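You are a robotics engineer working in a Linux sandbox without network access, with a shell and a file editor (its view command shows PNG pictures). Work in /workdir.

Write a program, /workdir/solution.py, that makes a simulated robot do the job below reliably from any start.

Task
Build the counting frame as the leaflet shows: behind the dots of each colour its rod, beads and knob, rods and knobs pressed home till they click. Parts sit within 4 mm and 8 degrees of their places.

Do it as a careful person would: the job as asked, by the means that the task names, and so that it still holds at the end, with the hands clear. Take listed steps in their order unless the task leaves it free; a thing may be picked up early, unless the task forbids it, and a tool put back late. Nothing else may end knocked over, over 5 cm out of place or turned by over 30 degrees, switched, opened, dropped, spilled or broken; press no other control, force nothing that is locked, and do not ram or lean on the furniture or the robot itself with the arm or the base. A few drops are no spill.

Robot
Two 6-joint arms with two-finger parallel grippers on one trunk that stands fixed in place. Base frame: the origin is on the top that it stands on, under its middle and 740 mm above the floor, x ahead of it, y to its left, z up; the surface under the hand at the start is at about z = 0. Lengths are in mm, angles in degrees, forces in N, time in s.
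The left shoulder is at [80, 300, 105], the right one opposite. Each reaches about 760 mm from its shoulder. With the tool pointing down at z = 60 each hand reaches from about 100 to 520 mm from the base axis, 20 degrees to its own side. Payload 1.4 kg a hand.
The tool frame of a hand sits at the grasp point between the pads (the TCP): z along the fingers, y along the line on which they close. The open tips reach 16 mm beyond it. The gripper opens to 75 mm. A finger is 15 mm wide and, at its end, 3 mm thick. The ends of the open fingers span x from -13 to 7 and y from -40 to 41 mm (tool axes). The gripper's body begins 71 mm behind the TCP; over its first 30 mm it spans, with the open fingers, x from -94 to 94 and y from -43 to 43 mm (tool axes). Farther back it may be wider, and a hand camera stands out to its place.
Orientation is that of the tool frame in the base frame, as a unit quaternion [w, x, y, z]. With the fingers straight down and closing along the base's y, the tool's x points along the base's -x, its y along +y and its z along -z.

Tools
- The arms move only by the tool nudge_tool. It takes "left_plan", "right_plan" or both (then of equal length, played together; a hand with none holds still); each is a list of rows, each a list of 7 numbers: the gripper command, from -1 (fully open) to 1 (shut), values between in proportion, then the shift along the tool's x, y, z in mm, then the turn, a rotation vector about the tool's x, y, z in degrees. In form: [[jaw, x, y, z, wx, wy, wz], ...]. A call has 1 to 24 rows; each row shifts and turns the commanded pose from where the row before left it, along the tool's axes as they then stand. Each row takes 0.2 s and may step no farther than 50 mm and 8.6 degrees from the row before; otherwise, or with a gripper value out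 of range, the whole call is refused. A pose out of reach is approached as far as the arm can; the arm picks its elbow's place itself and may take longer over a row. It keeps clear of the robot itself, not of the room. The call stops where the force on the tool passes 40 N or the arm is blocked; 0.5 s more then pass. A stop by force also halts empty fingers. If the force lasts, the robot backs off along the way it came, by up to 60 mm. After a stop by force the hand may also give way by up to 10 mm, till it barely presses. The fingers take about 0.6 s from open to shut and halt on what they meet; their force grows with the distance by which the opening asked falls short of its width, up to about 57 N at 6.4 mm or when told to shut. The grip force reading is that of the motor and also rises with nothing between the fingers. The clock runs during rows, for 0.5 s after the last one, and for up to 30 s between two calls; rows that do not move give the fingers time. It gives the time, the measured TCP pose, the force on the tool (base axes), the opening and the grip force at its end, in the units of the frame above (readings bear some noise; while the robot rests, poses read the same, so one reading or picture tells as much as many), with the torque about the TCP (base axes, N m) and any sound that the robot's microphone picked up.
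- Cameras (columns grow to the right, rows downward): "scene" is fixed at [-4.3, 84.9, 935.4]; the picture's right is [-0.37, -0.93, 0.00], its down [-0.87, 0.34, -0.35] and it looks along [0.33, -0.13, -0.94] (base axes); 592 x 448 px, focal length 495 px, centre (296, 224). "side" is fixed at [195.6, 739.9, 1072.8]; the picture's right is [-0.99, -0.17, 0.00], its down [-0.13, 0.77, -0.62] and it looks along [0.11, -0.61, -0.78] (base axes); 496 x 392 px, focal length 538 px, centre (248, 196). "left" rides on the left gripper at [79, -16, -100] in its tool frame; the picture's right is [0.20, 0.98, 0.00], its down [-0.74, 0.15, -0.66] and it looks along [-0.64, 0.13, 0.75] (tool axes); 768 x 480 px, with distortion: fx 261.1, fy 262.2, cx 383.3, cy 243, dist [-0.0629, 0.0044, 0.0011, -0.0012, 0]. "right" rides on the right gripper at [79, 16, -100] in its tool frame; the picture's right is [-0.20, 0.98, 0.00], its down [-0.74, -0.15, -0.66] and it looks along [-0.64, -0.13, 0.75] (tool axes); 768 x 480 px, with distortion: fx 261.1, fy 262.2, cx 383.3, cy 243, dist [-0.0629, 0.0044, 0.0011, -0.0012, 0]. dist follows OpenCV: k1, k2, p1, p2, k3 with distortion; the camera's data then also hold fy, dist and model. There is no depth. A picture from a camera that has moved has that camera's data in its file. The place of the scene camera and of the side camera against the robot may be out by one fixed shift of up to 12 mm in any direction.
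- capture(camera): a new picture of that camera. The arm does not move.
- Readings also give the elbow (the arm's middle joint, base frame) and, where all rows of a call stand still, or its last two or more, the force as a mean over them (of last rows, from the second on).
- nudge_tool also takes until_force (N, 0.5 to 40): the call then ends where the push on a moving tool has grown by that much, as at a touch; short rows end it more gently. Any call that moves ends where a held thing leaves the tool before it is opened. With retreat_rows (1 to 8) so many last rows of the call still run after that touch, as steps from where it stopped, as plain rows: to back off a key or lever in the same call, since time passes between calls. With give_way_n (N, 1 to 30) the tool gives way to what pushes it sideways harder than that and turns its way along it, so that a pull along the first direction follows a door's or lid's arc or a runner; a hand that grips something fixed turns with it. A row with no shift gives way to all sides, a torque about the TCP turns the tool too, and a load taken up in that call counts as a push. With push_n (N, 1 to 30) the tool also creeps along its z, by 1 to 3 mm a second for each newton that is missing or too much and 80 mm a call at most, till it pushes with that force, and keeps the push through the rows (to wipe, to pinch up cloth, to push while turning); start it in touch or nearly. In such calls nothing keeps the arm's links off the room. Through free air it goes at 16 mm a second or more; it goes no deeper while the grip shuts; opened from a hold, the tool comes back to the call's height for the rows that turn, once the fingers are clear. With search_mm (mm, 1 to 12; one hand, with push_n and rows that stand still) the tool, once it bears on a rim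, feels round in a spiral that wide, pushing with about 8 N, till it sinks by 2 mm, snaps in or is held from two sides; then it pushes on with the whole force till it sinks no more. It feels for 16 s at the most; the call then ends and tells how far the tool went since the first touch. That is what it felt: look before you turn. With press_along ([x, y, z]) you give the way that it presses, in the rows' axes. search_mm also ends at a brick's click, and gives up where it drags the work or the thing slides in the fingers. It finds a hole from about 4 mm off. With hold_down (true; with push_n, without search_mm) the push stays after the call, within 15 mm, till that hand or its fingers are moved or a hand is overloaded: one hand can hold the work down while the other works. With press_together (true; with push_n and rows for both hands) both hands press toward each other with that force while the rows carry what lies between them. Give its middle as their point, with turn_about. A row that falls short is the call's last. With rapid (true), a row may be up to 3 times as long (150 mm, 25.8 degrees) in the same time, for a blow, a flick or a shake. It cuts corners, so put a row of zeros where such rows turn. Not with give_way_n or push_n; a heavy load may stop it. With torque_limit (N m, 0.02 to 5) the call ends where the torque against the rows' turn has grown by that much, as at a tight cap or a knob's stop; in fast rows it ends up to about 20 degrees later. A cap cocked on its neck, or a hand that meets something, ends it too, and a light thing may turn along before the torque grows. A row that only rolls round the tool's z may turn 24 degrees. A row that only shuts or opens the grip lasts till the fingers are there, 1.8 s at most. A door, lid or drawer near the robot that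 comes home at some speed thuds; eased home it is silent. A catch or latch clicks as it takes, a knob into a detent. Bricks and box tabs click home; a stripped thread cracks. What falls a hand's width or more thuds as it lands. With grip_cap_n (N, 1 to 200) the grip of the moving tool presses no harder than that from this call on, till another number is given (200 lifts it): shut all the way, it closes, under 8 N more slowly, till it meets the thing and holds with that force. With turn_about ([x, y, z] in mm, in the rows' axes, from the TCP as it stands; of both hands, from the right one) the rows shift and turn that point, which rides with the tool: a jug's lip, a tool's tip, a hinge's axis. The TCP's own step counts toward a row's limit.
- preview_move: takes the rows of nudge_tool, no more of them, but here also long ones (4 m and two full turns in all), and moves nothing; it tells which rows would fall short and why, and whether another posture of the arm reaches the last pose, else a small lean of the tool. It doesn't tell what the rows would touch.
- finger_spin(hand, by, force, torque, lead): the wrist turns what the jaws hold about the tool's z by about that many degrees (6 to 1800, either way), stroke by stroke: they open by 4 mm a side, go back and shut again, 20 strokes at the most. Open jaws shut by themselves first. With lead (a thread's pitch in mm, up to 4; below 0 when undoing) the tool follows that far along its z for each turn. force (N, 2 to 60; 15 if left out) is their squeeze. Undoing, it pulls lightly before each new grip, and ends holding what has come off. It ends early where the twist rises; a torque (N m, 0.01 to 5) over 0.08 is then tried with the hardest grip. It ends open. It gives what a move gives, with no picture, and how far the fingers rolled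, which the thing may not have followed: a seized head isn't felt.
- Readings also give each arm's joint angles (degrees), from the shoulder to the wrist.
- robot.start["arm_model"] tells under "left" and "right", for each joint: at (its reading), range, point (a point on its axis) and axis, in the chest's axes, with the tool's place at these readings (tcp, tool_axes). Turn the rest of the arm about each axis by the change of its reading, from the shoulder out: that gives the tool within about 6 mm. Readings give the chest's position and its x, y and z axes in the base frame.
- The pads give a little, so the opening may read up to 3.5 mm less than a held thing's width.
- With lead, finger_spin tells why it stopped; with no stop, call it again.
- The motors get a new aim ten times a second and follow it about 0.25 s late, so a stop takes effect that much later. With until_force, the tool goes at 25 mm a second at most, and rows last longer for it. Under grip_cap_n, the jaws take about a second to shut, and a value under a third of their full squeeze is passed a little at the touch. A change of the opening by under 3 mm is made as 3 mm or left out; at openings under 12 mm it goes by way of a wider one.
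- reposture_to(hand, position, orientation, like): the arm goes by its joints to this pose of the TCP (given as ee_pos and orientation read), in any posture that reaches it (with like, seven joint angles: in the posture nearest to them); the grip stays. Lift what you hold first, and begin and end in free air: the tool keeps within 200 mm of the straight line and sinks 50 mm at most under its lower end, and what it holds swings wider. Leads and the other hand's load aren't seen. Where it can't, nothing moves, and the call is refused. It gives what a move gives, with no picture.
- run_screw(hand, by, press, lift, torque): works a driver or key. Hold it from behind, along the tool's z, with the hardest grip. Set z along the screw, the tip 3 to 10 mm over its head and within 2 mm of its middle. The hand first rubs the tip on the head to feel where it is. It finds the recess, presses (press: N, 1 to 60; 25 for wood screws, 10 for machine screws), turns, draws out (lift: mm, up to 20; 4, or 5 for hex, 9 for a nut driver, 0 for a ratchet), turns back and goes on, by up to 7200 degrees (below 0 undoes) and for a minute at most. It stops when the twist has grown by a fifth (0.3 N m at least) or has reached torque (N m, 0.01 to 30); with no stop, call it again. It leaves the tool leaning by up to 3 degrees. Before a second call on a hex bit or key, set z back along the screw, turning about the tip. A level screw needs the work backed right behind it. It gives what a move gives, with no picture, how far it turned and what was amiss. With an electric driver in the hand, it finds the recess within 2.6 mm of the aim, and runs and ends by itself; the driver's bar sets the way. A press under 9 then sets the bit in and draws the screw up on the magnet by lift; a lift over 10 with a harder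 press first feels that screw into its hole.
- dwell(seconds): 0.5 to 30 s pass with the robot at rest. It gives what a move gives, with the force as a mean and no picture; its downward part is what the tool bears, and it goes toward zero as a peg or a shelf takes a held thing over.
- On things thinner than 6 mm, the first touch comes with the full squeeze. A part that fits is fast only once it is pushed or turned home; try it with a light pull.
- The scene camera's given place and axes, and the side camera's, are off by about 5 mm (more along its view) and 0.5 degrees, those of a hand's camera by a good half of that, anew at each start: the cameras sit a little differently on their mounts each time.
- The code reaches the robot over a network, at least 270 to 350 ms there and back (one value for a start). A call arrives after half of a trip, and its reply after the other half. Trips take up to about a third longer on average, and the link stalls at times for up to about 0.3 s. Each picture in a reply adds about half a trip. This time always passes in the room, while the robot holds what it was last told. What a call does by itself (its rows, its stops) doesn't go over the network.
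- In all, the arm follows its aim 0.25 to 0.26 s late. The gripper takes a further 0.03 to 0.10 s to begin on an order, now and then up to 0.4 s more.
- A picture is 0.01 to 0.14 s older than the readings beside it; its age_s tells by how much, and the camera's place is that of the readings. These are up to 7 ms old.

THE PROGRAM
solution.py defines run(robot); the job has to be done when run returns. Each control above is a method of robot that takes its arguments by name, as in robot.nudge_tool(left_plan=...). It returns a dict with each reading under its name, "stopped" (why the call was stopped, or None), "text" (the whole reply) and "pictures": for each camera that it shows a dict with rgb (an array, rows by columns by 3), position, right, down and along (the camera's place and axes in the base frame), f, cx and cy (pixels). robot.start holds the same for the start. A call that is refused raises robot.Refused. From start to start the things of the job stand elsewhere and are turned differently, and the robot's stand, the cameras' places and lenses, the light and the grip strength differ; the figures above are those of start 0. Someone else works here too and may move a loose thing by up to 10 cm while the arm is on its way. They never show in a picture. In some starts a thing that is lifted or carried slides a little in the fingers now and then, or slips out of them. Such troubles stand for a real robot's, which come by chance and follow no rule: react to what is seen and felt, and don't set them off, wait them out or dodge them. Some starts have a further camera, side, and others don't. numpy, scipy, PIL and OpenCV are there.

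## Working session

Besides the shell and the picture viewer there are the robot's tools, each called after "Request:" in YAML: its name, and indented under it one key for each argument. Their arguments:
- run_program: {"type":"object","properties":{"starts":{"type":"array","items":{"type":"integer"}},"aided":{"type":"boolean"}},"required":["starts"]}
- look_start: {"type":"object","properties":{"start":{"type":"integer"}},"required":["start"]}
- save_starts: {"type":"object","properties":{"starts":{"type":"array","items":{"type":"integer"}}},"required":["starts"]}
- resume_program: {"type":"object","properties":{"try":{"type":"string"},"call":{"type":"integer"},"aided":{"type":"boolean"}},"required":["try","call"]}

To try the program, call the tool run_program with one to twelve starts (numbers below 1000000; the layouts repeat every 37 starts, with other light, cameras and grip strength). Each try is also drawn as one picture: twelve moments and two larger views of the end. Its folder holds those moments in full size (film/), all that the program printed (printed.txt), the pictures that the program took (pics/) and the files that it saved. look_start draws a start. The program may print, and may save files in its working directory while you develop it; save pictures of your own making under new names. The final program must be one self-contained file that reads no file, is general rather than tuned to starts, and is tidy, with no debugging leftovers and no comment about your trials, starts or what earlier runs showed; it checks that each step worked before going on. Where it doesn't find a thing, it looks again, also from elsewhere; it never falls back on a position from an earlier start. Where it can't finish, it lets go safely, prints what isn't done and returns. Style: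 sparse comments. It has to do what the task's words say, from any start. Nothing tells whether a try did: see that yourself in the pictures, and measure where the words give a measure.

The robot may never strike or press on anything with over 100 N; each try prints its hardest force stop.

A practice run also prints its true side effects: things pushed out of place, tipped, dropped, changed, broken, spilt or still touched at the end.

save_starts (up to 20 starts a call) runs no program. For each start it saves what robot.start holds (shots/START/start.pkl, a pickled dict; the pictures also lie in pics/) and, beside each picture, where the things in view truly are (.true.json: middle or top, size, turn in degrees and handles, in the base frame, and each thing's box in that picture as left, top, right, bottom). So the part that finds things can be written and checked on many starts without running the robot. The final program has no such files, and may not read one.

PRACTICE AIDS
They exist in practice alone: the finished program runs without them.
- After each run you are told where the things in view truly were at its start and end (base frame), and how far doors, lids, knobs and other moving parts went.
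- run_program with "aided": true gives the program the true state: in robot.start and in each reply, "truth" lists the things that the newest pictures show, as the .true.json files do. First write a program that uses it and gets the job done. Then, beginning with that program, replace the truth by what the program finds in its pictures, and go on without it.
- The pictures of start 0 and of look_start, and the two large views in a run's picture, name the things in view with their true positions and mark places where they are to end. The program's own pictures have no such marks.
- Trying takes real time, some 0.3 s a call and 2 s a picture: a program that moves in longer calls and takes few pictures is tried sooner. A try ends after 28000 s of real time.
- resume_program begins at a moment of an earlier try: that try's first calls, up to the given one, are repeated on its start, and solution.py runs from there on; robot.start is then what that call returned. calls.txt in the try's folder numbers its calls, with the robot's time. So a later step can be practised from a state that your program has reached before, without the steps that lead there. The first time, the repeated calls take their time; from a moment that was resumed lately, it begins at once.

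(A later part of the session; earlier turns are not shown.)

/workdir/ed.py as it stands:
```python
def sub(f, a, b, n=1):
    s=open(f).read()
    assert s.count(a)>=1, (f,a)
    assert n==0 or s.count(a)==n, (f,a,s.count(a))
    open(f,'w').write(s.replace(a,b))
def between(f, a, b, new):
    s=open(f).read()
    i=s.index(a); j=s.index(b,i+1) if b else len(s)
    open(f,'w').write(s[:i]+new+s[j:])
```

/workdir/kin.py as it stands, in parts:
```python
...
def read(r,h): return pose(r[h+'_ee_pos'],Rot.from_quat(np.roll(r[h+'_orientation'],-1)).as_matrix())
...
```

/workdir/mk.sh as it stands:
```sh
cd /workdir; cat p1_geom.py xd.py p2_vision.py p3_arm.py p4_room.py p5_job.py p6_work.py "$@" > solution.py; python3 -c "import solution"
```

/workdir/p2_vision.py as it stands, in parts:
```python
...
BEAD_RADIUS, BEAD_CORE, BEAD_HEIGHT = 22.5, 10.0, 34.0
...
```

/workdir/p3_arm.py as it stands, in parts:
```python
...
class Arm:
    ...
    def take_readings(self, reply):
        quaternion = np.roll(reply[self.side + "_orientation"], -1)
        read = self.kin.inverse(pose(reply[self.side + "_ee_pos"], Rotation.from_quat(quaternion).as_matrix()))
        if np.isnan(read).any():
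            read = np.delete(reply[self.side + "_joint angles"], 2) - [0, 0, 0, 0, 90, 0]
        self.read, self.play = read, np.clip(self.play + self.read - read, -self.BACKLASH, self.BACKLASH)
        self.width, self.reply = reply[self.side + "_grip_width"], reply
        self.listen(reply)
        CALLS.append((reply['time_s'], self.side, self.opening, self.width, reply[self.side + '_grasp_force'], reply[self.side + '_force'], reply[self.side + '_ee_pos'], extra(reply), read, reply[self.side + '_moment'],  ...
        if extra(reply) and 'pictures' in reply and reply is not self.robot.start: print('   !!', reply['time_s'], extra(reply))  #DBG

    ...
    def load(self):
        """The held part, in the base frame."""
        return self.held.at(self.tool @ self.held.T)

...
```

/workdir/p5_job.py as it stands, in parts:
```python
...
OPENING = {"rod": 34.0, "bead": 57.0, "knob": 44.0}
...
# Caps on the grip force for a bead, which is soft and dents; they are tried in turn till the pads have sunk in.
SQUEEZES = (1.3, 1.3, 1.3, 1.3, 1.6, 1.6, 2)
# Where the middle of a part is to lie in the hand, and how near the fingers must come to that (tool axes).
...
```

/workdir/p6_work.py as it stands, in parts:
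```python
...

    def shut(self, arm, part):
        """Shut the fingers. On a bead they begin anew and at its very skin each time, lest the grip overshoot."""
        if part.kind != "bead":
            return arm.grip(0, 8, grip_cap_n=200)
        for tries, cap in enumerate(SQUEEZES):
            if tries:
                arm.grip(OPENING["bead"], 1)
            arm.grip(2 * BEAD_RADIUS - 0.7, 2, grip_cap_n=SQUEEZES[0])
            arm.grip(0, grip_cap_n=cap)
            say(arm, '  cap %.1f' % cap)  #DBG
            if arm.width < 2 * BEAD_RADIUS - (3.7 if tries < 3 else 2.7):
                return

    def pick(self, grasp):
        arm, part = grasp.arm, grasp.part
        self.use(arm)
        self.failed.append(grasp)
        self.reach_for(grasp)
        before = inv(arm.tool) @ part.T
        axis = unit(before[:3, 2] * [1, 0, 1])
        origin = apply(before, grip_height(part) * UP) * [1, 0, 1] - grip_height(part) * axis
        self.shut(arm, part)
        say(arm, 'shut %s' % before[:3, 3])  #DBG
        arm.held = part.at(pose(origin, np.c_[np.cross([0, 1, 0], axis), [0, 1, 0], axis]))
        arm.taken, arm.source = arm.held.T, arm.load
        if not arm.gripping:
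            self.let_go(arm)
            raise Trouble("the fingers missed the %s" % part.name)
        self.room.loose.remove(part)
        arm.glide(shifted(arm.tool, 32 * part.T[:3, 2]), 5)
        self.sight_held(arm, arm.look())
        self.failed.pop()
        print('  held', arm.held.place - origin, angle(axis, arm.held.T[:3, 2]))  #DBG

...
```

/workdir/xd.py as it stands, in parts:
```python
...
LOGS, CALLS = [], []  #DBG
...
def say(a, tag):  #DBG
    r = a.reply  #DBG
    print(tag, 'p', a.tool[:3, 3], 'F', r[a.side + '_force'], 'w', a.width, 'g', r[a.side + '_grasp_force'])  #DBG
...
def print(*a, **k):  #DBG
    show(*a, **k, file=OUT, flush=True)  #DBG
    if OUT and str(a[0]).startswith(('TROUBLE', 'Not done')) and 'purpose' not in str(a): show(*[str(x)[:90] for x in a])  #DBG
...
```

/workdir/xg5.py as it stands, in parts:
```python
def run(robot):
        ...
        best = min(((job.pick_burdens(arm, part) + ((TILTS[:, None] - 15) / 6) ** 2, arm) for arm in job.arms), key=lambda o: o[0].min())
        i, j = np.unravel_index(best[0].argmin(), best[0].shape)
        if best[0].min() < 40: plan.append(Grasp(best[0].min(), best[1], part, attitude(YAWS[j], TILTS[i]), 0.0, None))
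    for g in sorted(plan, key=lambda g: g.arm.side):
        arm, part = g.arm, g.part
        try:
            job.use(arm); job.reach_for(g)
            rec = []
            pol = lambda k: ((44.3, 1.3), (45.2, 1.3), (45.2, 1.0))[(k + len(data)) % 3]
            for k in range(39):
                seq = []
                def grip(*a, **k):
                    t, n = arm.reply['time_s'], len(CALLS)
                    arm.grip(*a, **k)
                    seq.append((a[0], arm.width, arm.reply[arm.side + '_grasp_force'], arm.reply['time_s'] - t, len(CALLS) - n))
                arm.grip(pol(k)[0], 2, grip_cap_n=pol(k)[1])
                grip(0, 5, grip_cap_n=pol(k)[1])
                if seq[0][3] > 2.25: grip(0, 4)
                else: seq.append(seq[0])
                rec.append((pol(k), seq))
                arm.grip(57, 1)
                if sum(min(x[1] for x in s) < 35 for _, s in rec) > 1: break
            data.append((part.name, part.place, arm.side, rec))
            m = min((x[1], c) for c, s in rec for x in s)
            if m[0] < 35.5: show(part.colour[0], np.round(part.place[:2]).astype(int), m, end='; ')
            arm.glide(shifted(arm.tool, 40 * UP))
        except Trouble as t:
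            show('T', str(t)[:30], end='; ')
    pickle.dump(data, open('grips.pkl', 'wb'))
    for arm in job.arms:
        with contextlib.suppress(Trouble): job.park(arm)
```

Request:
run_program:
  starts: [12,16,19,30]
  aided: true

```text
start 12: the program ran to its end; ended at 2410 s after 1525 calls; force stops 0; side effects: count bead red1 broken; count bead blue2 broken; picture: runs/052_start12/film.png
truly, at the start (base frame, mm): counting frame base middle [268.0, -151.0, 18.0], turned -159.0 degrees; red dough bead middle [314.0, 146.0, 22.0], turned 96.0 degrees; yellow dough bead middle [271.0, -346.0, 22.0], turned 133.0 degrees; yellow dough bead middle [169.0, 128.0, 22.0], turned -76.0 degrees; green dough bead middle [243.0, 134.0, 22.0], turned -170.0 degrees; green dough bead middle [389.0, 152.0, 22.0], turned -29.0 degrees; green dough bead middle [270.0, -425.0, 22.0], turned 102.0 degrees; blue dough bead middle [174.0, 45.0, 22.0], turned -123.0 degrees; blue dough bead middle [252.0, 51.0, 22.0], turned 18.0 degrees; blue dough bead middle [395.0, 71.0, 22.0], turned 159.0 degrees; blue dough bead middle [322.0, 63.0, 22.0], turned -60.0 degrees; red rod middle [479.0, -423.0, 43.0], turned -94.0 degrees; red knob middle [342.0, -431.0, 20.0], turned -94.0 degrees; yellow rod middle [485.0, -327.0, 60.0], turned -94.0 degrees; yellow knob middle [413.0, -355.0, 20.0], turned -94.0 degrees; green rod middle [476.0, -471.0, 77.0], turned -94.0 degrees
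truly, at the end (base frame, mm): counting frame base middle [268.0, -151.0, 18.0], turned -159.0 degrees; red dough bead middle [315.0, 148.0, 22.0], turned 86.0 degrees; yellow dough bead middle [272.0, -344.0, 22.0], turned 146.0 degrees; yellow dough bead middle [166.0, 129.0, 22.0], turned -64.0 degrees; green dough bead middle [243.0, 134.0, 22.0], turned -172.0 degrees; green dough bead middle [389.0, 155.0, 22.0], turned -33.0 degrees; green dough bead middle [270.0, -424.0, 22.0], turned 106.0 degrees; blue dough bead middle [175.0, 45.0, 22.0], turned -125.0 degrees; blue dough bead middle [253.0, 51.0, 22.0], turned 16.0 degrees; blue dough bead middle [395.0, 72.0, 22.0], turned 153.0 degrees; blue dough bead middle [327.0, 96.0, 22.0], turned -54.0 degrees; red rod middle [479.0, -423.0, 43.0], turned -94.0 degrees; red knob middle [342.0, -431.0, 20.0], turned -94.0 degrees; yellow rod middle [485.0, -327.0, 60.0], turned -94.0 degrees; yellow knob middle [413.0, -355.0, 20.0], turned -94.0 degrees; green rod middle [476.0, -471.0, 77.0], turned -94.0 degrees
no readings ['stopped', 'text', 'every row is in reach', 'truth', 'pictures']
r [321 142] (31.0, 0.3); b [258  49] (31.4, 0.3);

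start 16: the program ran to its end; ended at 2346 s after 1543 calls; force stops 0; side effects: count bead red1 broken; count bead yellow1 broken; count bead blue2 broken; picture: runs/052_start16/film.png
truly, at the start (base frame, mm): counting frame base middle [226.0, -38.0, 18.0], turned -22.0 degrees; red dough bead middle [359.0, 271.0, 22.0], turned 80.0 degrees; yellow dough bead middle [182.0, -288.0, 22.0], turned 139.0 degrees; yellow dough bead middle [214.0, 294.0, 22.0], turned -92.0 degrees; green dough bead middle [286.0, 279.0, 22.0], turned 174.0 degrees; green dough bead middle [432.0, 255.0, 22.0], turned -45.0 degrees; green dough bead middle [189.0, -367.0, 22.0], turned 108.0 degrees; blue dough bead middle [196.0, 214.0, 22.0], turned -139.0 degrees; blue dough bead middle [272.0, 197.0, 22.0], turned 2.0 degrees; blue dough bead middle [415.0, 176.0, 22.0], turned 143.0 degrees; blue dough bead middle [343.0, 189.0, 22.0], turned -76.0 degrees; red rod middle [397.0, -344.0, 43.0], turned -88.0 degrees; red knob middle [261.0, -365.0, 20.0], turned -88.0 degrees; yellow rod middle [394.0, -248.0, 60.0], turned -88.0 degrees; yellow knob middle [325.0, -283.0, 20.0], turned -88.0 degrees; green rod middle [399.0, -392.0, 77.0], turned -88.0 degrees
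truly, at the end (base frame, mm): counting frame base middle [226.0, -38.0, 18.0], turned -22.0 degrees; red dough bead middle [359.0, 268.0, 22.0], turned 85.0 degrees; yellow dough bead middle [181.0, -290.0, 22.0], turned 134.0 degrees; yellow dough bead middle [214.0, 294.0, 22.0], turned -84.0 degrees; green dough bead middle [287.0, 279.0, 22.0], turned 165.0 degrees; green dough bead middle [431.0, 251.0, 22.0], turned -54.0 degrees; green dough bead middle [188.0, -365.0, 22.0], turned 104.0 degrees; blue dough bead middle [195.0, 214.0, 22.0], turned -145.0 degrees; blue dough bead middle [272.0, 197.0, 22.0], turned 7.0 degrees; blue dough bead middle [414.0, 176.0, 22.0], turned 145.0 degrees; blue dough bead middle [343.0, 191.0, 22.0], turned -70.0 degrees; red rod middle [397.0, -344.0, 43.0], turned -88.0 degrees; red knob middle [261.0, -365.0, 20.0], turned -88.0 degrees; yellow rod middle [394.0, -248.0, 60.0], turned -88.0 degrees; yellow knob middle [325.0, -283.0, 20.0], turned -88.0 degrees; green rod middle [399.0, -392.0, 77.0], turned -88.0 degrees
no readings ['stopped', 'text', 'every row is in reach', 'truth', 'pictures']
r [343 272] (33.9, 0.3); g [418 258] (34.3, 0.0); b [260 199] (33.9, 0.0); y [ 174 -288] (30.8, 0.0);

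start 19: the program ran to its end; ended at 2201 s after 1381 calls; force stops 0; side effects: count bead blue4 broken; picture: runs/052_start19/film.png
truly, at the start (base frame, mm): counting frame base middle [365.0, -32.0, 18.0], turned -102.0 degrees; red dough bead middle [415.0, 289.0, 22.0], turned 90.0 degrees; yellow dough bead middle [253.0, -277.0, 22.0], turned 137.0 degrees; yellow dough bead middle [268.0, 287.0, 22.0], turned -82.0 degrees; green dough bead middle [342.0, 285.0, 22.0], turned -176.0 degrees; green dough bead middle [490.0, 286.0, 22.0], turned -35.0 degrees; green dough bead middle [257.0, -356.0, 22.0], turned 106.0 degrees; blue dough bead middle [264.0, 204.0, 22.0], turned -129.0 degrees; blue dough bead middle [343.0, 202.0, 22.0], turned 12.0 degrees; blue dough bead middle [487.0, 205.0, 22.0], turned 153.0 degrees; blue dough bead middle [413.0, 206.0, 22.0], turned -66.0 degrees; red rod middle [465.0, -342.0, 43.0], turned -90.0 degrees; red knob middle [328.0, -357.0, 20.0], turned -90.0 degrees; yellow rod middle [466.0, -246.0, 60.0], turned -90.0 degrees; yellow knob middle [396.0, -278.0, 20.0], turned -90.0 degrees; green knob middle [331.0, -280.0, 20.0], turned -90.0 degrees
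truly, at the end (base frame, mm): counting frame base middle [365.0, -32.0, 18.0], turned -102.0 degrees; red dough bead middle [416.0, 290.0, 22.0], turned 98.0 degrees; yellow dough bead middle [252.0, -279.0, 22.0], turned 144.0 degrees; yellow dough bead middle [268.0, 286.0, 22.0], turned -75.0 degrees; green dough bead middle [343.0, 288.0, 22.0], turned -165.0 degrees; green dough bead middle [490.0, 284.0, 22.0], turned -45.0 degrees; green dough bead middle [256.0, -354.0, 22.0], turned 94.0 degrees; blue dough bead middle [266.0, 205.0, 22.0], turned -122.0 degrees; blue dough bead middle [343.0, 202.0, 22.0], turned 12.0 degrees; blue dough bead middle [486.0, 205.0, 22.0], turned 155.0 degrees; blue dough bead middle [415.0, 207.0, 22.0], turned -61.0 degrees; red rod middle [465.0, -342.0, 43.0], turned -90.0 degrees; red knob middle [328.0, -357.0, 20.0], turned -90.0 degrees; yellow rod middle [466.0, -246.0, 60.0], turned -90.0 degrees; yellow knob middle [396.0, -278.0, 20.0], turned -90.0 degrees; green rod middle [465.0, -390.0, 77.0], turned -90.0 degrees
no readings ['stopped', 'text', 'every row is in reach', 'truth', 'pictures']
T the left arm was stopped: stop; b [422 209] (30.7, 0.3);

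start 30: the program ran to its end; ended at 2251 s after 1439 calls; force stops 0; side effects: none; picture: runs/052_start30/film.png
truly, at the start (base frame, mm): counting frame base middle [252.0, -143.0, 18.0], turned -91.0 degrees; red dough bead middle [315.0, 166.0, 22.0], turned 91.0 degrees; yellow dough bead middle [220.0, -374.0, 22.0], turned 138.0 degrees; yellow dough bead middle [168.0, 162.0, 22.0], turned -81.0 degrees; green dough bead middle [242.0, 161.0, 22.0], turned -175.0 degrees; green dough bead middle [390.0, 164.0, 22.0], turned -34.0 degrees; green dough bead middle [226.0, -452.0, 22.0], turned 107.0 degrees; blue dough bead middle [165.0, 79.0, 22.0], turned -128.0 degrees; blue dough bead middle [244.0, 78.0, 22.0], turned 13.0 degrees; blue dough bead middle [388.0, 83.0, 22.0], turned 154.0 degrees; blue dough bead middle [314.0, 83.0, 22.0], turned -65.0 degrees; red rod middle [434.0, -432.0, 43.0], turned -89.0 degrees; red knob middle [297.0, -452.0, 20.0], turned -89.0 degrees; yellow rod middle [432.0, -336.0, 60.0], turned -89.0 degrees; yellow knob middle [362.0, -370.0, 20.0], turned -89.0 degrees; green rod middle [435.0, -480.0, 77.0], turned -89.0 degrees
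truly, at the end (base frame, mm): counting frame base middle [252.0, -143.0, 18.0], turned -91.0 degrees; red dough bead middle [302.0, 193.0, 22.0], turned 89.0 degrees; yellow dough bead middle [223.0, -378.0, 22.0], turned 129.0 degrees; yellow dough bead middle [169.0, 164.0, 22.0], turned -85.0 degrees; green dough bead middle [243.0, 161.0, 22.0], turned -165.0 degrees; green dough bead middle [390.0, 164.0, 22.0], turned -36.0 degrees; green dough bead middle [227.0, -452.0, 22.0], turned 96.0 degrees; blue dough bead middle [165.0, 75.0, 22.0], turned -134.0 degrees; blue dough bead middle [245.0, 78.0, 22.0], turned 5.0 degrees; blue dough bead middle [389.0, 84.0, 22.0], turned 145.0 degrees; blue dough bead middle [315.0, 83.0, 22.0], turned -61.0 degrees; red rod middle [434.0, -432.0, 43.0], turned -89.0 degrees; red knob middle [297.0, -452.0, 20.0], turned -89.0 degrees; yellow rod middle [432.0, -336.0, 60.0], turned -89.0 degrees; yellow knob middle [363.0, -370.0, 20.0], turned -89.0 degrees; green rod middle [435.0, -480.0, 77.0], turned -89.0 degrees
T something keeps the fingers fr; no readings ['stopped', 'text', 'every row is in reach', 'truth', 'pictures']
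T the right arm was stopped: sto;
```

```bash
cd /workdir && cat > t68.py <<'EOF'
import pickle,glob,numpy as np,collections,sys
L=[]
for f in sorted(glob.glob('runs/%03d*/grips.pkl'%int(sys.argv[1]))):
    for name,place,side,rec in pickle.load(open(f,'rb')): L+=rec
print(len(L))
f=lambda r:'%.1f '%r[0]+' '.join('%.1f:%.1f/%.1f'%x for x in r[1][1:])
for r in L[:6]: print(f(r))
print()
for r in L:
    if min(x[1] for x in r[1])<36.8: print(f(r))
EOF
python3 t68.py 52
```

```text
1249
0.0 1.5:38.9/2.3 3.2:38.9/2.1
0.3 1.5:40.3/2.0 2.9:40.3/1.5
0.0 1.2:40.3/1.5 2.5:40.3/0.8
0.3 1.3:40.6/1.1 2.6:40.6/1.1
0.0 1.3:39.6/1.9 2.6:39.6/1.9
0.3 1.2:40.9/2.8 2.5:40.9/2.3

0.3 1.9:36.3/4.0 3.2:36.3/4.1 4.6:36.3/4.4
0.0 1.7:35.6/5.1 3.1:35.6/5.2 4.4:35.6/4.9 5.7:35.6/5.5
0.3 2.0:34.6/10.4 3.3:31.7/11.8 4.7:31.0/5.4
0.0 1.7:36.6/4.8 3.1:36.6/4.9 4.4:36.6/4.6 5.7:36.6/5.2
0.3 1.6:38.0/8.8 2.9:32.7/14.5 4.2:31.4/6.3 5.6:31.4/5.9
0.3 1.2:40.6/5.9 2.5:35.5/0.7 3.8:35.1/11.7 5.0:33.9/6.5
0.3 1.7:36.7/3.1 3.0:36.7/3.5 4.3:36.7/3.2 5.5:36.7/3.2
0.0 1.8:36.7/2.9 3.1:36.7/2.9 4.3:36.7/2.5 5.6:36.7/3.4
0.3 1.7:35.5/5.3 3.0:35.1/4.7 4.3:35.1/4.6 5.6:35.1/4.4
0.0 1.8:36.3/3.3 3.1:36.3/3.6 4.4:36.3/3.2 5.7:36.3/3.1
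0.0 1.8:35.9/3.9 3.1:35.9/4.2 4.4:35.9/3.5 5.7:35.9/3.5
0.3 1.8:36.7/2.8 3.1:36.7/2.4 4.4:36.7/2.9 5.7:36.7/3.2
0.0 1.2:37.8/9.5 2.5:36.7/3.0 3.8:36.7/2.7 5.1:36.7/3.0
0.3 1.7:35.5/6.2 3.0:35.1/5.1 4.2:35.1/4.9 5.5:35.1/4.7
0.3 1.7:36.7/3.0 3.0:36.7/3.1 4.2:36.7/2.8 5.5:36.7/3.2
0.3 1.7:36.7/2.4 3.0:36.7/2.8 4.3:36.7/3.4 5.6:36.7/2.5
0.0 1.6:37.1/5.3 2.8:34.3/3.7 4.1:35.5/4.9 5.4:35.9/5.3
0.3 1.2:40.6/0.4 2.5:36.7/3.6 3.8:36.7/3.4 5.1:36.7/3.4
0.0 1.9:36.7/5.8 3.2:33.9/5.8 4.5:34.7/5.6
0.0 1.2:40.2/1.1 2.5:35.9/3.5 3.8:35.9/3.7 5.0:35.9/4.4
0.0 1.4:40.6/0.6 2.6:36.3/3.3 3.9:36.3/3.3 5.2:36.7/3.9
0.3 1.3:40.6/14.2 2.6:36.3/4.3 3.8:36.3/3.5 5.1:36.3/3.9
0.0 1.5:40.6/0.8 2.8:36.3/3.5 4.0:36.3/3.5 5.3:36.3/3.6
0.3 1.7:36.3/5.5 2.9:33.5/8.5 4.2:34.3/5.4 5.5:34.3/5.5
0.3 1.2:38.2/11.4 2.5:36.7/2.5 3.8:36.7/2.9 5.1:36.7/2.5
0.0 1.2:39.8/1.2 2.4:33.9/12.1 3.7:30.8/17.6 5.0:32.0/4.8
0.0 1.8:40.6/1.3 3.1:36.0/5.7 4.4:35.8/5.6 5.8:35.8/5.0
0.3 1.2:41.0/1.1 2.6:36.5/4.8 3.9:36.2/3.4 5.2:36.2/4.5
0.3 1.9:37.9/13.4 3.2:35.0/5.5 4.6:35.0/5.2
0.3 1.8:37.2/5.8 3.1:36.5/3.1 4.5:36.5/3.1
0.0 1.3:40.6/0.7 2.6:36.0/3.7 3.9:36.0/3.5 5.3:36.0/3.8
0.3 1.5:41.0/0.6 2.8:36.7/2.6 4.2:36.7/3.2 5.5:36.7/3.4
0.0 1.3:40.8/0.5 2.6:36.5/2.9 3.9:36.5/3.4 5.2:36.5/3.5
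0.3 1.7:37.0/4.2 3.1:36.5/3.0 4.4:36.5/2.3 5.8:36.5/2.9
0.0 1.8:36.5/6.2 3.1:36.0/2.9 4.5:36.0/2.9
0.3 1.7:37.2/6.2 3.0:36.7/3.2 4.3:36.7/3.4 5.7:36.7/3.1
0.0 1.6:40.8/18.8 2.9:36.0/4.8 4.3:36.0/4.9 5.7:36.0/4.8
0.3 1.6:36.5/5.6 2.9:36.2/4.3 4.3:36.2/4.6 5.6:36.2/4.7
0.0 1.8:39.4/0.2 3.1:36.5/4.2 4.4:36.5/4.2 5.7:36.5/4.1
0.0 1.6:36.0/5.6 2.9:35.8/4.4 4.2:35.8/5.1 5.5:35.8/4.8
0.3 1.7:36.0/8.8 3.0:32.4/17.9 4.3:30.7/5.6 5.7:30.7/5.9
0.0 1.7:35.8/4.1 3.1:35.8/4.5 4.4:35.8/4.9 5.7:35.8/4.4
0.0 1.7:36.5/5.2 3.0:36.5/5.3 4.3:36.5/4.8 5.6:36.5/5.1
0.0 1.8:36.1/5.8 3.1:36.1/5.6 4.4:36.1/5.4 5.7:36.1/5.6
```

```bash
cd /workdir && cat > t69.py <<'EOF'
import pickle,glob,numpy as np,collections,sys
L=[]
for f in sorted(glob.glob('runs/052*/grips.pkl')):
    for name,place,side,rec in pickle.load(open(f,'rb')): L+=[(s[1][0],s[1][1],s[1][2],s[2][1],min(x[1] for x in s),f[14:16]+side[0]) for _,s in rec]
A=np.array([l[:5] for l in L]); who=np.array([l[5] for l in L])
t,w,g,w2,m=A.T
print('rows w, cols g: n(moved>1.2)')
ge=[0,.6,.9,1.2,1.5,1.8,2.2,3,4,5,7,99]
print('      ',''.join('%8.1f'%x for x in ge[:-1]))
for a,b in zip([30,36,37,38,39,40,40.7,41.3,42,43],[36,37,38,39,40,40.7,41.3,42,43,50]):
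    print('%5.1f '%a,''.join('%8s'%('%d(%d)'%(k.sum(),(k&(w-m>1.2)).sum()) if k.any() else '.') for k in [(w>=a)&(w<b)&(g>=c)&(g<d) for c,d in zip(ge,ge[1:])]))
for lo,hi,g0,g1 in ((38,41.3,1.5,4.5),(37.5,41.3,1.4,4.5),(36,41.3,1.4,4.5),(36,41.3,1.2,4.5)):
    k=(w>=lo)&(w<hi)&(g>=g0)&(g<g1); print(lo,hi,g0,g1,'acc %.2f'%k.mean(),'moved',(k&(w-m>1.2)).sum(),'min',m[k].min(),{x:round(float(k[who==x].mean()),2) for x in sorted(set(who))})
EOF
python3 t69.py
```

```text
rows w, cols g: n(moved>1.2)
            0.0     0.6     0.9     1.2     1.5     1.8     2.2     3.0     4.0     5.0     7.0
 30.0         .       .       .       .       .       .       .    1(0)    1(0)    3(0)    1(1)
 36.0         .       .       .       .       .       .    3(0)    3(0)    3(0)    7(2)    1(1)
 37.0         .       .       .    1(0)       .    1(0)   11(0)    5(0)    7(0)    8(1)    2(1)
 38.0         .       .       .    3(0)    9(0)   19(0)   80(0)   29(0)    5(0)    1(0)    4(3)
 39.0      2(1)    4(0)    7(0)   23(1)   29(0)   55(0)   90(0)   28(0)    7(0)    2(0)    3(2)
 40.0      6(2)   11(3)   30(1)   36(2)   45(1)   58(0)   37(0)    5(0)    8(0)    1(1)    3(3)
 40.7      2(2)    4(1)   20(1)   23(1)   34(0)   37(0)   48(0)   14(0)    7(0)       .    2(2)
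 41.3      1(1)    3(1)    4(0)   12(1)   12(0)   20(0)   12(0)    8(0)    3(0)       .    1(1)
 42.0      5(2)   14(5)   18(1)   31(0)   21(0)   30(0)   12(0)   10(0)    2(0)       .       .
 43.0      7(0)   17(2)   42(0)   43(1)   23(0)    8(0)    1(0)       .       .       .       .
38 41.3 1.5 4.5 acc 0.51 moved 1 min 37.2 {np.str_('12l'): 0.59, np.str_('12r'): 0.55, np.str_('16l'): 0.43, np.str_('16r'): 0.67, np.str_('19l'): 0.49, np.str_('19r'): 0.44, np.str_('30l'): 0.5, np.str_('30r'): 0.65}
37.5 41.3 1.4 4.5 acc 0.55 moved 3 min 37.1 {np.str_('12l'): 0.61, np.str_('12r'): 0.58, np.str_('16l'): 0.46, np.str_('16r'): 0.7, np.str_('19l'): 0.6, np.str_('19r'): 0.47, np.str_('30l'): 0.51, np.str_('30r'): 0.65}
36 41.3 1.4 4.5 acc 0.56 moved 3 min 36.3 {np.str_('12l'): 0.61, np.str_('12r'): 0.58, np.str_('16l'): 0.5, np.str_('16r'): 0.72, np.str_('19l'): 0.61, np.str_('19r'): 0.5, np.str_('30l'): 0.52, np.str_('30r'): 0.65}
36 41.3 1.2 4.5 acc 0.60 moved 5 min 30.8 {np.str_('12l'): 0.65, np.str_('12r'): 0.63, np.str_('16l'): 0.53, np.str_('16r'): 0.74, np.str_('19l'): 0.69, np.str_('19r'): 0.53, np.str_('30l'): 0.53, np.str_('30r'): 0.68}
```

```bash
cd /workdir && python3 - <<'EOF'
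from ed import *
between('p6_work.py','    def shut(self, arm, part):','    def pick(self, grasp):','''    def shut(self, arm, part):
        """Shut the fingers. On a bead, a grip that is slack or not at rest is let go at once, before it can overshoot."""
        if part.kind != "bead":
            return arm.grip(0, 8, grip_cap_n=200)
        for tries, cap in enumerate(SQUEEZES):
            if tries:
                arm.grip(OPENING["bead"], 1)
            arm.grip(2 * BEAD_RADIUS - 0.7, 2, grip_cap_n=SQUEEZES[0])
            arm.grip(0, 1, grip_cap_n=cap)
            say(arm, '  cap %.1f' % cap)  #DBG
            sunk = 2 * BEAD_RADIUS - arm.width
            if sunk > 16 or (3.7 if tries < 6 else 2.9) < sunk < 8 and cap + 0.15 < arm.squeeze < 4.5:
                return

''')
sub('p5_job.py','SQUEEZES = (1.3, 1.3, 1.3, 1.3, 1.6, 1.6, 2)','SQUEEZES = (1.3,) * 6 + (1.6,) * 8')
sub('p3_arm.py','''        self.width, self.reply = reply[self.side + "_grip_width"], reply
''','''        self.width, self.squeeze, self.reply = reply[self.side + "_grip_width"], reply[self.side + "_grasp_force"], reply
''')
s=open('xg5.py').read()
a=s.index("            pol = lambda"); b=s.index("            data.append")
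s=s[:a]+'''            n0 = len(CALLS)
            while len(CALLS) - n0 < 125:
                n = len(CALLS)
                job.shut(arm, part)
                arm.grip(0, 6)
                seq = [(c[2], c[3], c[4], c[0] - b[0]) for b, c in zip(CALLS[n - 1:], CALLS[n:])]
                rec.append((0, seq))
                arm.grip(57, 1)
                if min(x[1] for x in seq) < 33.4: break
'''+s[b:]
s=s.replace("m[0] < 35.5","m[0] < 35")
open('xg7.py','w').write(s)
EOF
cat ed.py; grep -n -A16 "def shut" p6_work.py; sh mk.sh xg7.py
```

```text
def sub(f, a, b, n=1):
    s=open(f).read()
    assert s.count(a)>=1, (f,a)
    assert n==0 or s.count(a)==n, (f,a,s.count(a))
    open(f,'w').write(s.replace(a,b))
def between(f, a, b, new):
    s=open(f).read()
    i=s.index(a); j=s.index(b,i+1) if b else len(s)
    open(f,'w').write(s[:i]+new+s[j:])
133:    def shut(self, arm, part):
134-        """Shut the fingers. On a bead, a grip that is slack or not at rest is let go at once, before it can overshoot."""
135-        if part.kind != "bead":
136-            return arm.grip(0, 8, grip_cap_n=200)
137-        for tries, cap in enumerate(SQUEEZES):
138-            if tries:
139-                arm.grip(OPENING["bead"], 1)
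140-            arm.grip(2 * BEAD_RADIUS - 0.7, 2, grip_cap_n=SQUEEZES[0])
141-            arm.grip(0, 1, grip_cap_n=cap)
142-            say(arm, '  cap %.1f' % cap)  #DBG
143-            sunk = 2 * BEAD_RADIUS - arm.width
144-            if sunk > 16 or (3.7 if tries < 6 else 2.9) < sunk < 8 and cap + 0.15 < arm.squeeze < 4.5:
145-                return
146-
147-    def pick(self, grasp):
148-        arm, part = grasp.arm, grasp.part
149-        self.use(arm)
```

Request:
run_program:
  starts: [12,14,16,19,26,30]
  aided: true

```text
start 12: the program ran to its end; ended at 2311 s after 1373 calls; force stops 0; side effects: none; picture: runs/053_start12/film.png
truly, at the start (base frame, mm): counting frame base middle [268.0, -151.0, 18.0], turned -159.0 degrees; red dough bead middle [314.0, 146.0, 22.0], turned 96.0 degrees; yellow dough bead middle [271.0, -346.0, 22.0], turned 133.0 degrees; yellow dough bead middle [169.0, 128.0, 22.0], turned -76.0 degrees; green dough bead middle [243.0, 134.0, 22.0], turned -170.0 degrees; green dough bead middle [389.0, 152.0, 22.0], turned -29.0 degrees; green dough bead middle [270.0, -425.0, 22.0], turned 102.0 degrees; blue dough bead middle [174.0, 45.0, 22.0], turned -123.0 degrees; blue dough bead middle [252.0, 51.0, 22.0], turned 18.0 degrees; blue dough bead middle [395.0, 71.0, 22.0], turned 159.0 degrees; blue dough bead middle [322.0, 63.0, 22.0], turned -60.0 degrees; red rod middle [479.0, -423.0, 43.0], turned -94.0 degrees; red knob middle [342.0, -431.0, 20.0], turned -94.0 degrees; yellow rod middle [485.0, -327.0, 60.0], turned -94.0 degrees; yellow knob middle [413.0, -355.0, 20.0], turned -94.0 degrees; green rod middle [476.0, -471.0, 77.0], turned -94.0 degrees
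truly, at the end (base frame, mm): counting frame base middle [268.0, -151.0, 18.0], turned -159.0 degrees; red dough bead middle [314.0, 145.0, 22.0], turned 96.0 degrees; yellow dough bead middle [271.0, -346.0, 22.0], turned 134.0 degrees; yellow dough bead middle [168.0, 128.0, 22.0], turned -86.0 degrees; green dough bead middle [240.0, 134.0, 22.0], turned -171.0 degrees; green dough bead middle [389.0, 155.0, 22.0], turned -34.0 degrees; green dough bead middle [271.0, -423.0, 22.0], turned 105.0 degrees; blue dough bead middle [175.0, 45.0, 22.0], turned -114.0 degrees; blue dough bead middle [253.0, 52.0, 22.0], turned 13.0 degrees; blue dough bead middle [393.0, 73.0, 22.0], turned 146.0 degrees; blue dough bead middle [322.0, 62.0, 22.0], turned -54.0 degrees; red rod middle [479.0, -423.0, 43.0], turned -94.0 degrees; red knob middle [342.0, -431.0, 20.0], turned -94.0 degrees; yellow rod middle [485.0, -327.0, 60.0], turned -94.0 degrees; yellow knob middle [413.0, -355.0, 20.0], turned -94.0 degrees; green rod middle [476.0, -471.0, 77.0], turned -94.0 degrees
T the right arm was stopped: sto;

start 14: the program ran to its end; ended at 2253 s after 1325 calls; force stops 0; side effects: none; picture: runs/053_start14/film.png
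truly, at the start (base frame, mm): counting frame base middle [273.0, -15.0, 18.0], turned -169.0 degrees; red dough bead middle [387.0, 297.0, 22.0], turned 90.0 degrees; yellow dough bead middle [212.0, -287.0, 22.0], turned 137.0 degrees; yellow dough bead middle [241.0, 295.0, 22.0], turned -82.0 degrees; green dough bead middle [315.0, 293.0, 22.0], turned -176.0 degrees; green dough bead middle [462.0, 294.0, 22.0], turned -35.0 degrees; green dough bead middle [216.0, -366.0, 22.0], turned 106.0 degrees; blue dough bead middle [237.0, 213.0, 22.0], turned -129.0 degrees; blue dough bead middle [315.0, 210.0, 22.0], turned 12.0 degrees; blue dough bead middle [459.0, 213.0, 22.0], turned 153.0 degrees; blue dough bead middle [385.0, 214.0, 22.0], turned -66.0 degrees; red rod middle [425.0, -353.0, 43.0], turned -90.0 degrees; red knob middle [288.0, -368.0, 20.0], turned -90.0 degrees; yellow rod middle [425.0, -257.0, 60.0], turned -90.0 degrees; yellow knob middle [355.0, -288.0, 20.0], turned -90.0 degrees; green rod middle [425.0, -399.0, 77.0], turned -90.0 degrees
truly, at the end (base frame, mm): counting frame base middle [273.0, -15.0, 18.0], turned -169.0 degrees; red dough bead middle [387.0, 296.0, 22.0], turned 88.0 degrees; yellow dough bead middle [211.0, -288.0, 22.0], turned 135.0 degrees; yellow dough bead middle [240.0, 295.0, 22.0], turned -84.0 degrees; green dough bead middle [315.0, 292.0, 22.0], turned -167.0 degrees; green dough bead middle [463.0, 295.0, 22.0], turned -44.0 degrees; green dough bead middle [215.0, -364.0, 22.0], turned 95.0 degrees; blue dough bead middle [237.0, 212.0, 22.0], turned -132.0 degrees; blue dough bead middle [314.0, 211.0, 22.0], turned 6.0 degrees; blue dough bead middle [454.0, 243.0, 22.0], turned 154.0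 degrees; blue dough bead middle [386.0, 214.0, 22.0], turned -55.0 degrees; red rod middle [425.0, -353.0, 43.0], turned -90.0 degrees; red knob middle [288.0, -368.0, 20.0], turned -90.0 degrees; yellow rod middle [426.0, -257.0, 60.0], turned -90.0 degrees; yellow knob middle [355.0, -288.0, 20.0], turned -90.0 degrees; green rod middle [425.0, -401.0, 77.0], turned -90.0 degrees
T the blue bead is not where it ;

start 16: the program ran to its end; ended at 2147 s after 1298 calls; force stops 0; side effects: none; picture: runs/053_start16/film.png
truly, at the start (base frame, mm): counting frame base middle [226.0, -38.0, 18.0], turned -22.0 degrees; red dough bead middle [359.0, 271.0, 22.0], turned 80.0 degrees; yellow dough bead middle [182.0, -288.0, 22.0], turned 139.0 degrees; yellow dough bead middle [214.0, 294.0, 22.0], turned -92.0 degrees; green dough bead middle [286.0, 279.0, 22.0], turned 174.0 degrees; green dough bead middle [432.0, 255.0, 22.0], turned -45.0 degrees; green dough bead middle [189.0, -367.0, 22.0], turned 108.0 degrees; blue dough bead middle [196.0, 214.0, 22.0], turned -139.0 degrees; blue dough bead middle [272.0, 197.0, 22.0], turned 2.0 degrees; blue dough bead middle [415.0, 176.0, 22.0], turned 143.0 degrees; blue dough bead middle [343.0, 189.0, 22.0], turned -76.0 degrees; red rod middle [397.0, -344.0, 43.0], turned -88.0 degrees; red knob middle [261.0, -365.0, 20.0], turned -88.0 degrees; yellow rod middle [394.0, -248.0, 60.0], turned -88.0 degrees; yellow knob middle [325.0, -283.0, 20.0], turned -88.0 degrees; green rod middle [399.0, -392.0, 77.0], turned -88.0 degrees
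truly, at the end (base frame, mm): counting frame base middle [226.0, -38.0, 18.0], turned -22.0 degrees; red dough bead middle [338.0, 291.0, 22.0], turned 83.0 degrees; yellow dough bead middle [182.0, -289.0, 22.0], turned 134.0 degrees; yellow dough bead middle [214.0, 294.0, 22.0], turned -85.0 degrees; green dough bead middle [286.0, 280.0, 22.0], turned 165.0 degrees; green dough bead middle [432.0, 254.0, 22.0], turned -55.0 degrees; green dough bead middle [188.0, -364.0, 22.0], turned 105.0 degrees; blue dough bead middle [195.0, 213.0, 22.0], turned -145.0 degrees; blue dough bead middle [273.0, 197.0, 22.0], turned 5.0 degrees; blue dough bead middle [413.0, 175.0, 22.0], turned 145.0 degrees; blue dough bead middle [342.0, 189.0, 22.0], turned -76.0 degrees; red rod middle [397.0, -344.0, 43.0], turned -88.0 degrees; red knob middle [261.0, -365.0, 20.0], turned -88.0 degrees; yellow rod middle [394.0, -248.0, 60.0], turned -88.0 degrees; yellow knob middle [325.0, -283.0, 20.0], turned -88.0 degrees; green rod middle [399.0, -392.0, 77.0], turned -88.0 degrees
T the left arm was stopped: stop;

start 19: the program ran to its end; ended at 2450 s after 1441 calls; force stops 0; side effects: none; picture: runs/053_start19/film.png
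truly, at the start (base frame, mm): counting frame base middle [365.0, -32.0, 18.0], turned -102.0 degrees; red dough bead middle [415.0, 289.0, 22.0], turned 90.0 degrees; yellow dough bead middle [253.0, -277.0, 22.0], turned 137.0 degrees; yellow dough bead middle [268.0, 287.0, 22.0], turned -82.0 degrees; green dough bead middle [342.0, 285.0, 22.0], turned -176.0 degrees; green dough bead middle [490.0, 286.0, 22.0], turned -35.0 degrees; green dough bead middle [257.0, -356.0, 22.0], turned 106.0 degrees; blue dough bead middle [264.0, 204.0, 22.0], turned -129.0 degrees; blue dough bead middle [343.0, 202.0, 22.0], turned 12.0 degrees; blue dough bead middle [487.0, 205.0, 22.0], turned 153.0 degrees; blue dough bead middle [413.0, 206.0, 22.0], turned -66.0 degrees; red rod middle [465.0, -342.0, 43.0], turned -90.0 degrees; red knob middle [328.0, -357.0, 20.0], turned -90.0 degrees; yellow rod middle [466.0, -246.0, 60.0], turned -90.0 degrees; yellow knob middle [396.0, -278.0, 20.0], turned -90.0 degrees; green knob middle [331.0, -280.0, 20.0], turned -90.0 degrees
truly, at the end (base frame, mm): counting frame base middle [365.0, -32.0, 18.0], turned -102.0 degrees; red dough bead middle [416.0, 289.0, 22.0], turned 92.0 degrees; yellow dough bead middle [253.0, -279.0, 22.0], turned 124.0 degrees; yellow dough bead middle [269.0, 287.0, 22.0], turned -85.0 degrees; green dough bead middle [346.0, 281.0, 22.0], turned -166.0 degrees; green dough bead middle [491.0, 285.0, 22.0], turned -45.0 degrees; green dough bead middle [257.0, -354.0, 22.0], turned 94.0 degrees; blue dough bead middle [283.0, 230.0, 22.0], turned -116.0 degrees; blue dough bead middle [343.0, 201.0, 22.0], turned 25.0 degrees; blue dough bead middle [486.0, 204.0, 22.0], turned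 154.0 degrees; blue dough bead middle [414.0, 207.0, 22.0], turned -56.0 degrees; red rod middle [465.0, -342.0, 43.0], turned -90.0 degrees; red knob middle [328.0, -357.0, 20.0], turned -90.0 degrees; yellow rod middle [466.0, -246.0, 60.0], turned -90.0 degrees; yellow knob middle [396.0, -278.0, 20.0], turned -90.0 degrees; green rod middle [465.0, -390.0, 77.0], turned -90.0 degrees

start 26: the program ran to its end; ended at 2425 s after 1415 calls; force stops 0; side effects: none; picture: runs/053_start26/film.png
truly, at the start (base frame, mm): counting frame base middle [245.0, -51.0, 18.0], turned -135.0 degrees; red dough bead middle [334.0, 279.0, 22.0], turned 96.0 degrees; yellow dough bead middle [275.0, -265.0, 22.0], turned 137.0 degrees; yellow dough bead middle [188.0, 263.0, 22.0], turned -76.0 degrees; green dough bead middle [262.0, 268.0, 22.0], turned -170.0 degrees; green dough bead middle [409.0, 284.0, 22.0], turned -29.0 degrees; green dough bead middle [279.0, -344.0, 22.0], turned 106.0 degrees; blue dough bead middle [192.0, 180.0, 22.0], turned -123.0 degrees; blue dough bead middle [270.0, 185.0, 22.0], turned 18.0 degrees; blue dough bead middle [413.0, 202.0, 22.0], turned 159.0 degrees; blue dough bead middle [340.0, 196.0, 22.0], turned -60.0 degrees; red rod middle [488.0, -329.0, 43.0], turned -90.0 degrees; red knob middle [351.0, -345.0, 20.0], turned -90.0 degrees; yellow rod middle [488.0, -233.0, 60.0], turned -90.0 degrees; yellow knob middle [418.0, -265.0, 20.0], turned -90.0 degrees; green knob middle [353.0, -268.0, 20.0], turned -90.0 degrees
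truly, at the end (base frame, mm): counting frame base middle [245.0, -51.0, 18.0], turned -135.0 degrees; red dough bead middle [334.0, 277.0, 22.0], turned 106.0 degrees; yellow dough bead middle [275.0, -267.0, 22.0], turned 145.0 degrees; yellow dough bead middle [188.0, 264.0, 22.0], turned -84.0 degrees; green dough bead middle [262.0, 268.0, 22.0], turned 176.0 degrees; green dough bead middle [409.0, 286.0, 22.0], turned -31.0 degrees; green dough bead middle [280.0, -344.0, 22.0], turned 96.0 degrees; blue dough bead middle [193.0, 182.0, 22.0], turned -114.0 degrees; blue dough bead middle [270.0, 186.0, 22.0], turned 15.0 degrees; blue dough bead middle [412.0, 204.0, 22.0], turned 156.0 degrees; blue dough bead middle [341.0, 198.0, 22.0], turned -64.0 degrees; red rod middle [488.0, -329.0, 43.0], turned -90.0 degrees; red knob middle [351.0, -345.0, 20.0], turned -90.0 degrees; yellow rod middle [488.0, -233.0, 60.0], turned -90.0 degrees; yellow knob middle [418.0, -265.0, 20.0], turned -90.0 degrees; green rod middle [488.0, -377.0, 77.0], turned -90.0 degrees
g [261 265] (34.6, 0);

start 30: the program ran to its end; ended at 2387 s after 1437 calls; force stops 0; side effects: none; picture: runs/053_start30/film.png
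truly, at the start (base frame, mm): counting frame base middle [252.0, -143.0, 18.0], turned -91.0 degrees; red dough bead middle [315.0, 166.0, 22.0], turned 91.0 degrees; yellow dough bead middle [220.0, -374.0, 22.0], turned 138.0 degrees; yellow dough bead middle [168.0, 162.0, 22.0], turned -81.0 degrees; green dough bead middle [242.0, 161.0, 22.0], turned -175.0 degrees; green dough bead middle [390.0, 164.0, 22.0], turned -34.0 degrees; green dough bead middle [226.0, -452.0, 22.0], turned 107.0 degrees; blue dough bead middle [165.0, 79.0, 22.0], turned -128.0 degrees; blue dough bead middle [244.0, 78.0, 22.0], turned 13.0 degrees; blue dough bead middle [388.0, 83.0, 22.0], turned 154.0 degrees; blue dough bead middle [314.0, 83.0, 22.0], turned -65.0 degrees; red rod middle [434.0, -432.0, 43.0], turned -89.0 degrees; red knob middle [297.0, -452.0, 20.0], turned -89.0 degrees; yellow rod middle [432.0, -336.0, 60.0], turned -89.0 degrees; yellow knob middle [362.0, -370.0, 20.0], turned -89.0 degrees; green rod middle [435.0, -480.0, 77.0], turned -89.0 degrees
truly, at the end (base frame, mm): counting frame base middle [252.0, -143.0, 18.0], turned -91.0 degrees; red dough bead middle [315.0, 165.0, 22.0], turned 90.0 degrees; yellow dough bead middle [219.0, -373.0, 22.0], turned 138.0 degrees; yellow dough bead middle [169.0, 164.0, 22.0], turned -85.0 degrees; green dough bead middle [243.0, 160.0, 22.0], turned -165.0 degrees; green dough bead middle [391.0, 165.0, 22.0], turned -25.0 degrees; green dough bead middle [225.0, -454.0, 22.0], turned 95.0 degrees; blue dough bead middle [165.0, 76.0, 22.0], turned -135.0 degrees; blue dough bead middle [244.0, 78.0, 22.0], turned 15.0 degrees; blue dough bead middle [388.0, 84.0, 22.0], turned 145.0 degrees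; blue dough bead middle [314.0, 83.0, 22.0], turned -55.0 degrees; red rod middle [434.0, -433.0, 43.0], turned -89.0 degrees; red knob middle [297.0, -452.0, 20.0], turned -89.0 degrees; yellow rod middle [432.0, -337.0, 60.0], turned -89.0 degrees; yellow knob middle [362.0, -370.0, 20.0], turned -89.0 degrees; green rod middle [435.0, -481.0, 77.0], turned -89.0 degrees
```

```bash
cd /workdir && cat > t70.py <<'EOF'
import pickle,glob,numpy as np,collections,sys
L=[]
for f in sorted(glob.glob('runs/%03d*/grips.pkl'%int(sys.argv[1]))):
    for name,place,side,rec in pickle.load(open(f,'rb')): L+=[(f[14:16],name,s) for _,s in rec]
n=[sum(x[0]==0 for x in s)-1 for *_,s in L]
print(len(L),'accepted;',sum(n),'shuts',np.bincount(n))
W=np.array([[s[-2][1],s[-1][1]] for *_,s in L]); print('final',np.percentile(W[:,1],[0,1,10,50,90,100]),'moved',(W[:,0]-W[:,1]>1.2).sum())
for a,name,s in L:
    if min(x[1] for x in s)<35.5: print(a,name,' '.join('%.1f/%.1f(%.1f)'%x[1:] for x in s if x[0]==0))
EOF
python3 t70.py 53
```

```text
1029 accepted; 2128 shuts [  0 613 217  84  41  11   8  16   5   6   4   4   2   4  14]
final [36.  37.4 38.5 39.9 41.  44.5] moved 4
26 yellow bead 43.0/1.9(1.1) 35.3/5.4(1.8) 43.0/1.5(1.1) 40.2/2.8(1.1) 40.2/2.9(2.1)
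26 green bead 39.2/12.4(2.0) 36.4/3.5(1.9) 34.6/8.3(1.6) 37.1/2.2(1.9) 37.1/2.2(2.1)
26 green bead 35.3/13.4(1.8) 39.9/2.0(1.3) 39.9/1.6(2.1)
```

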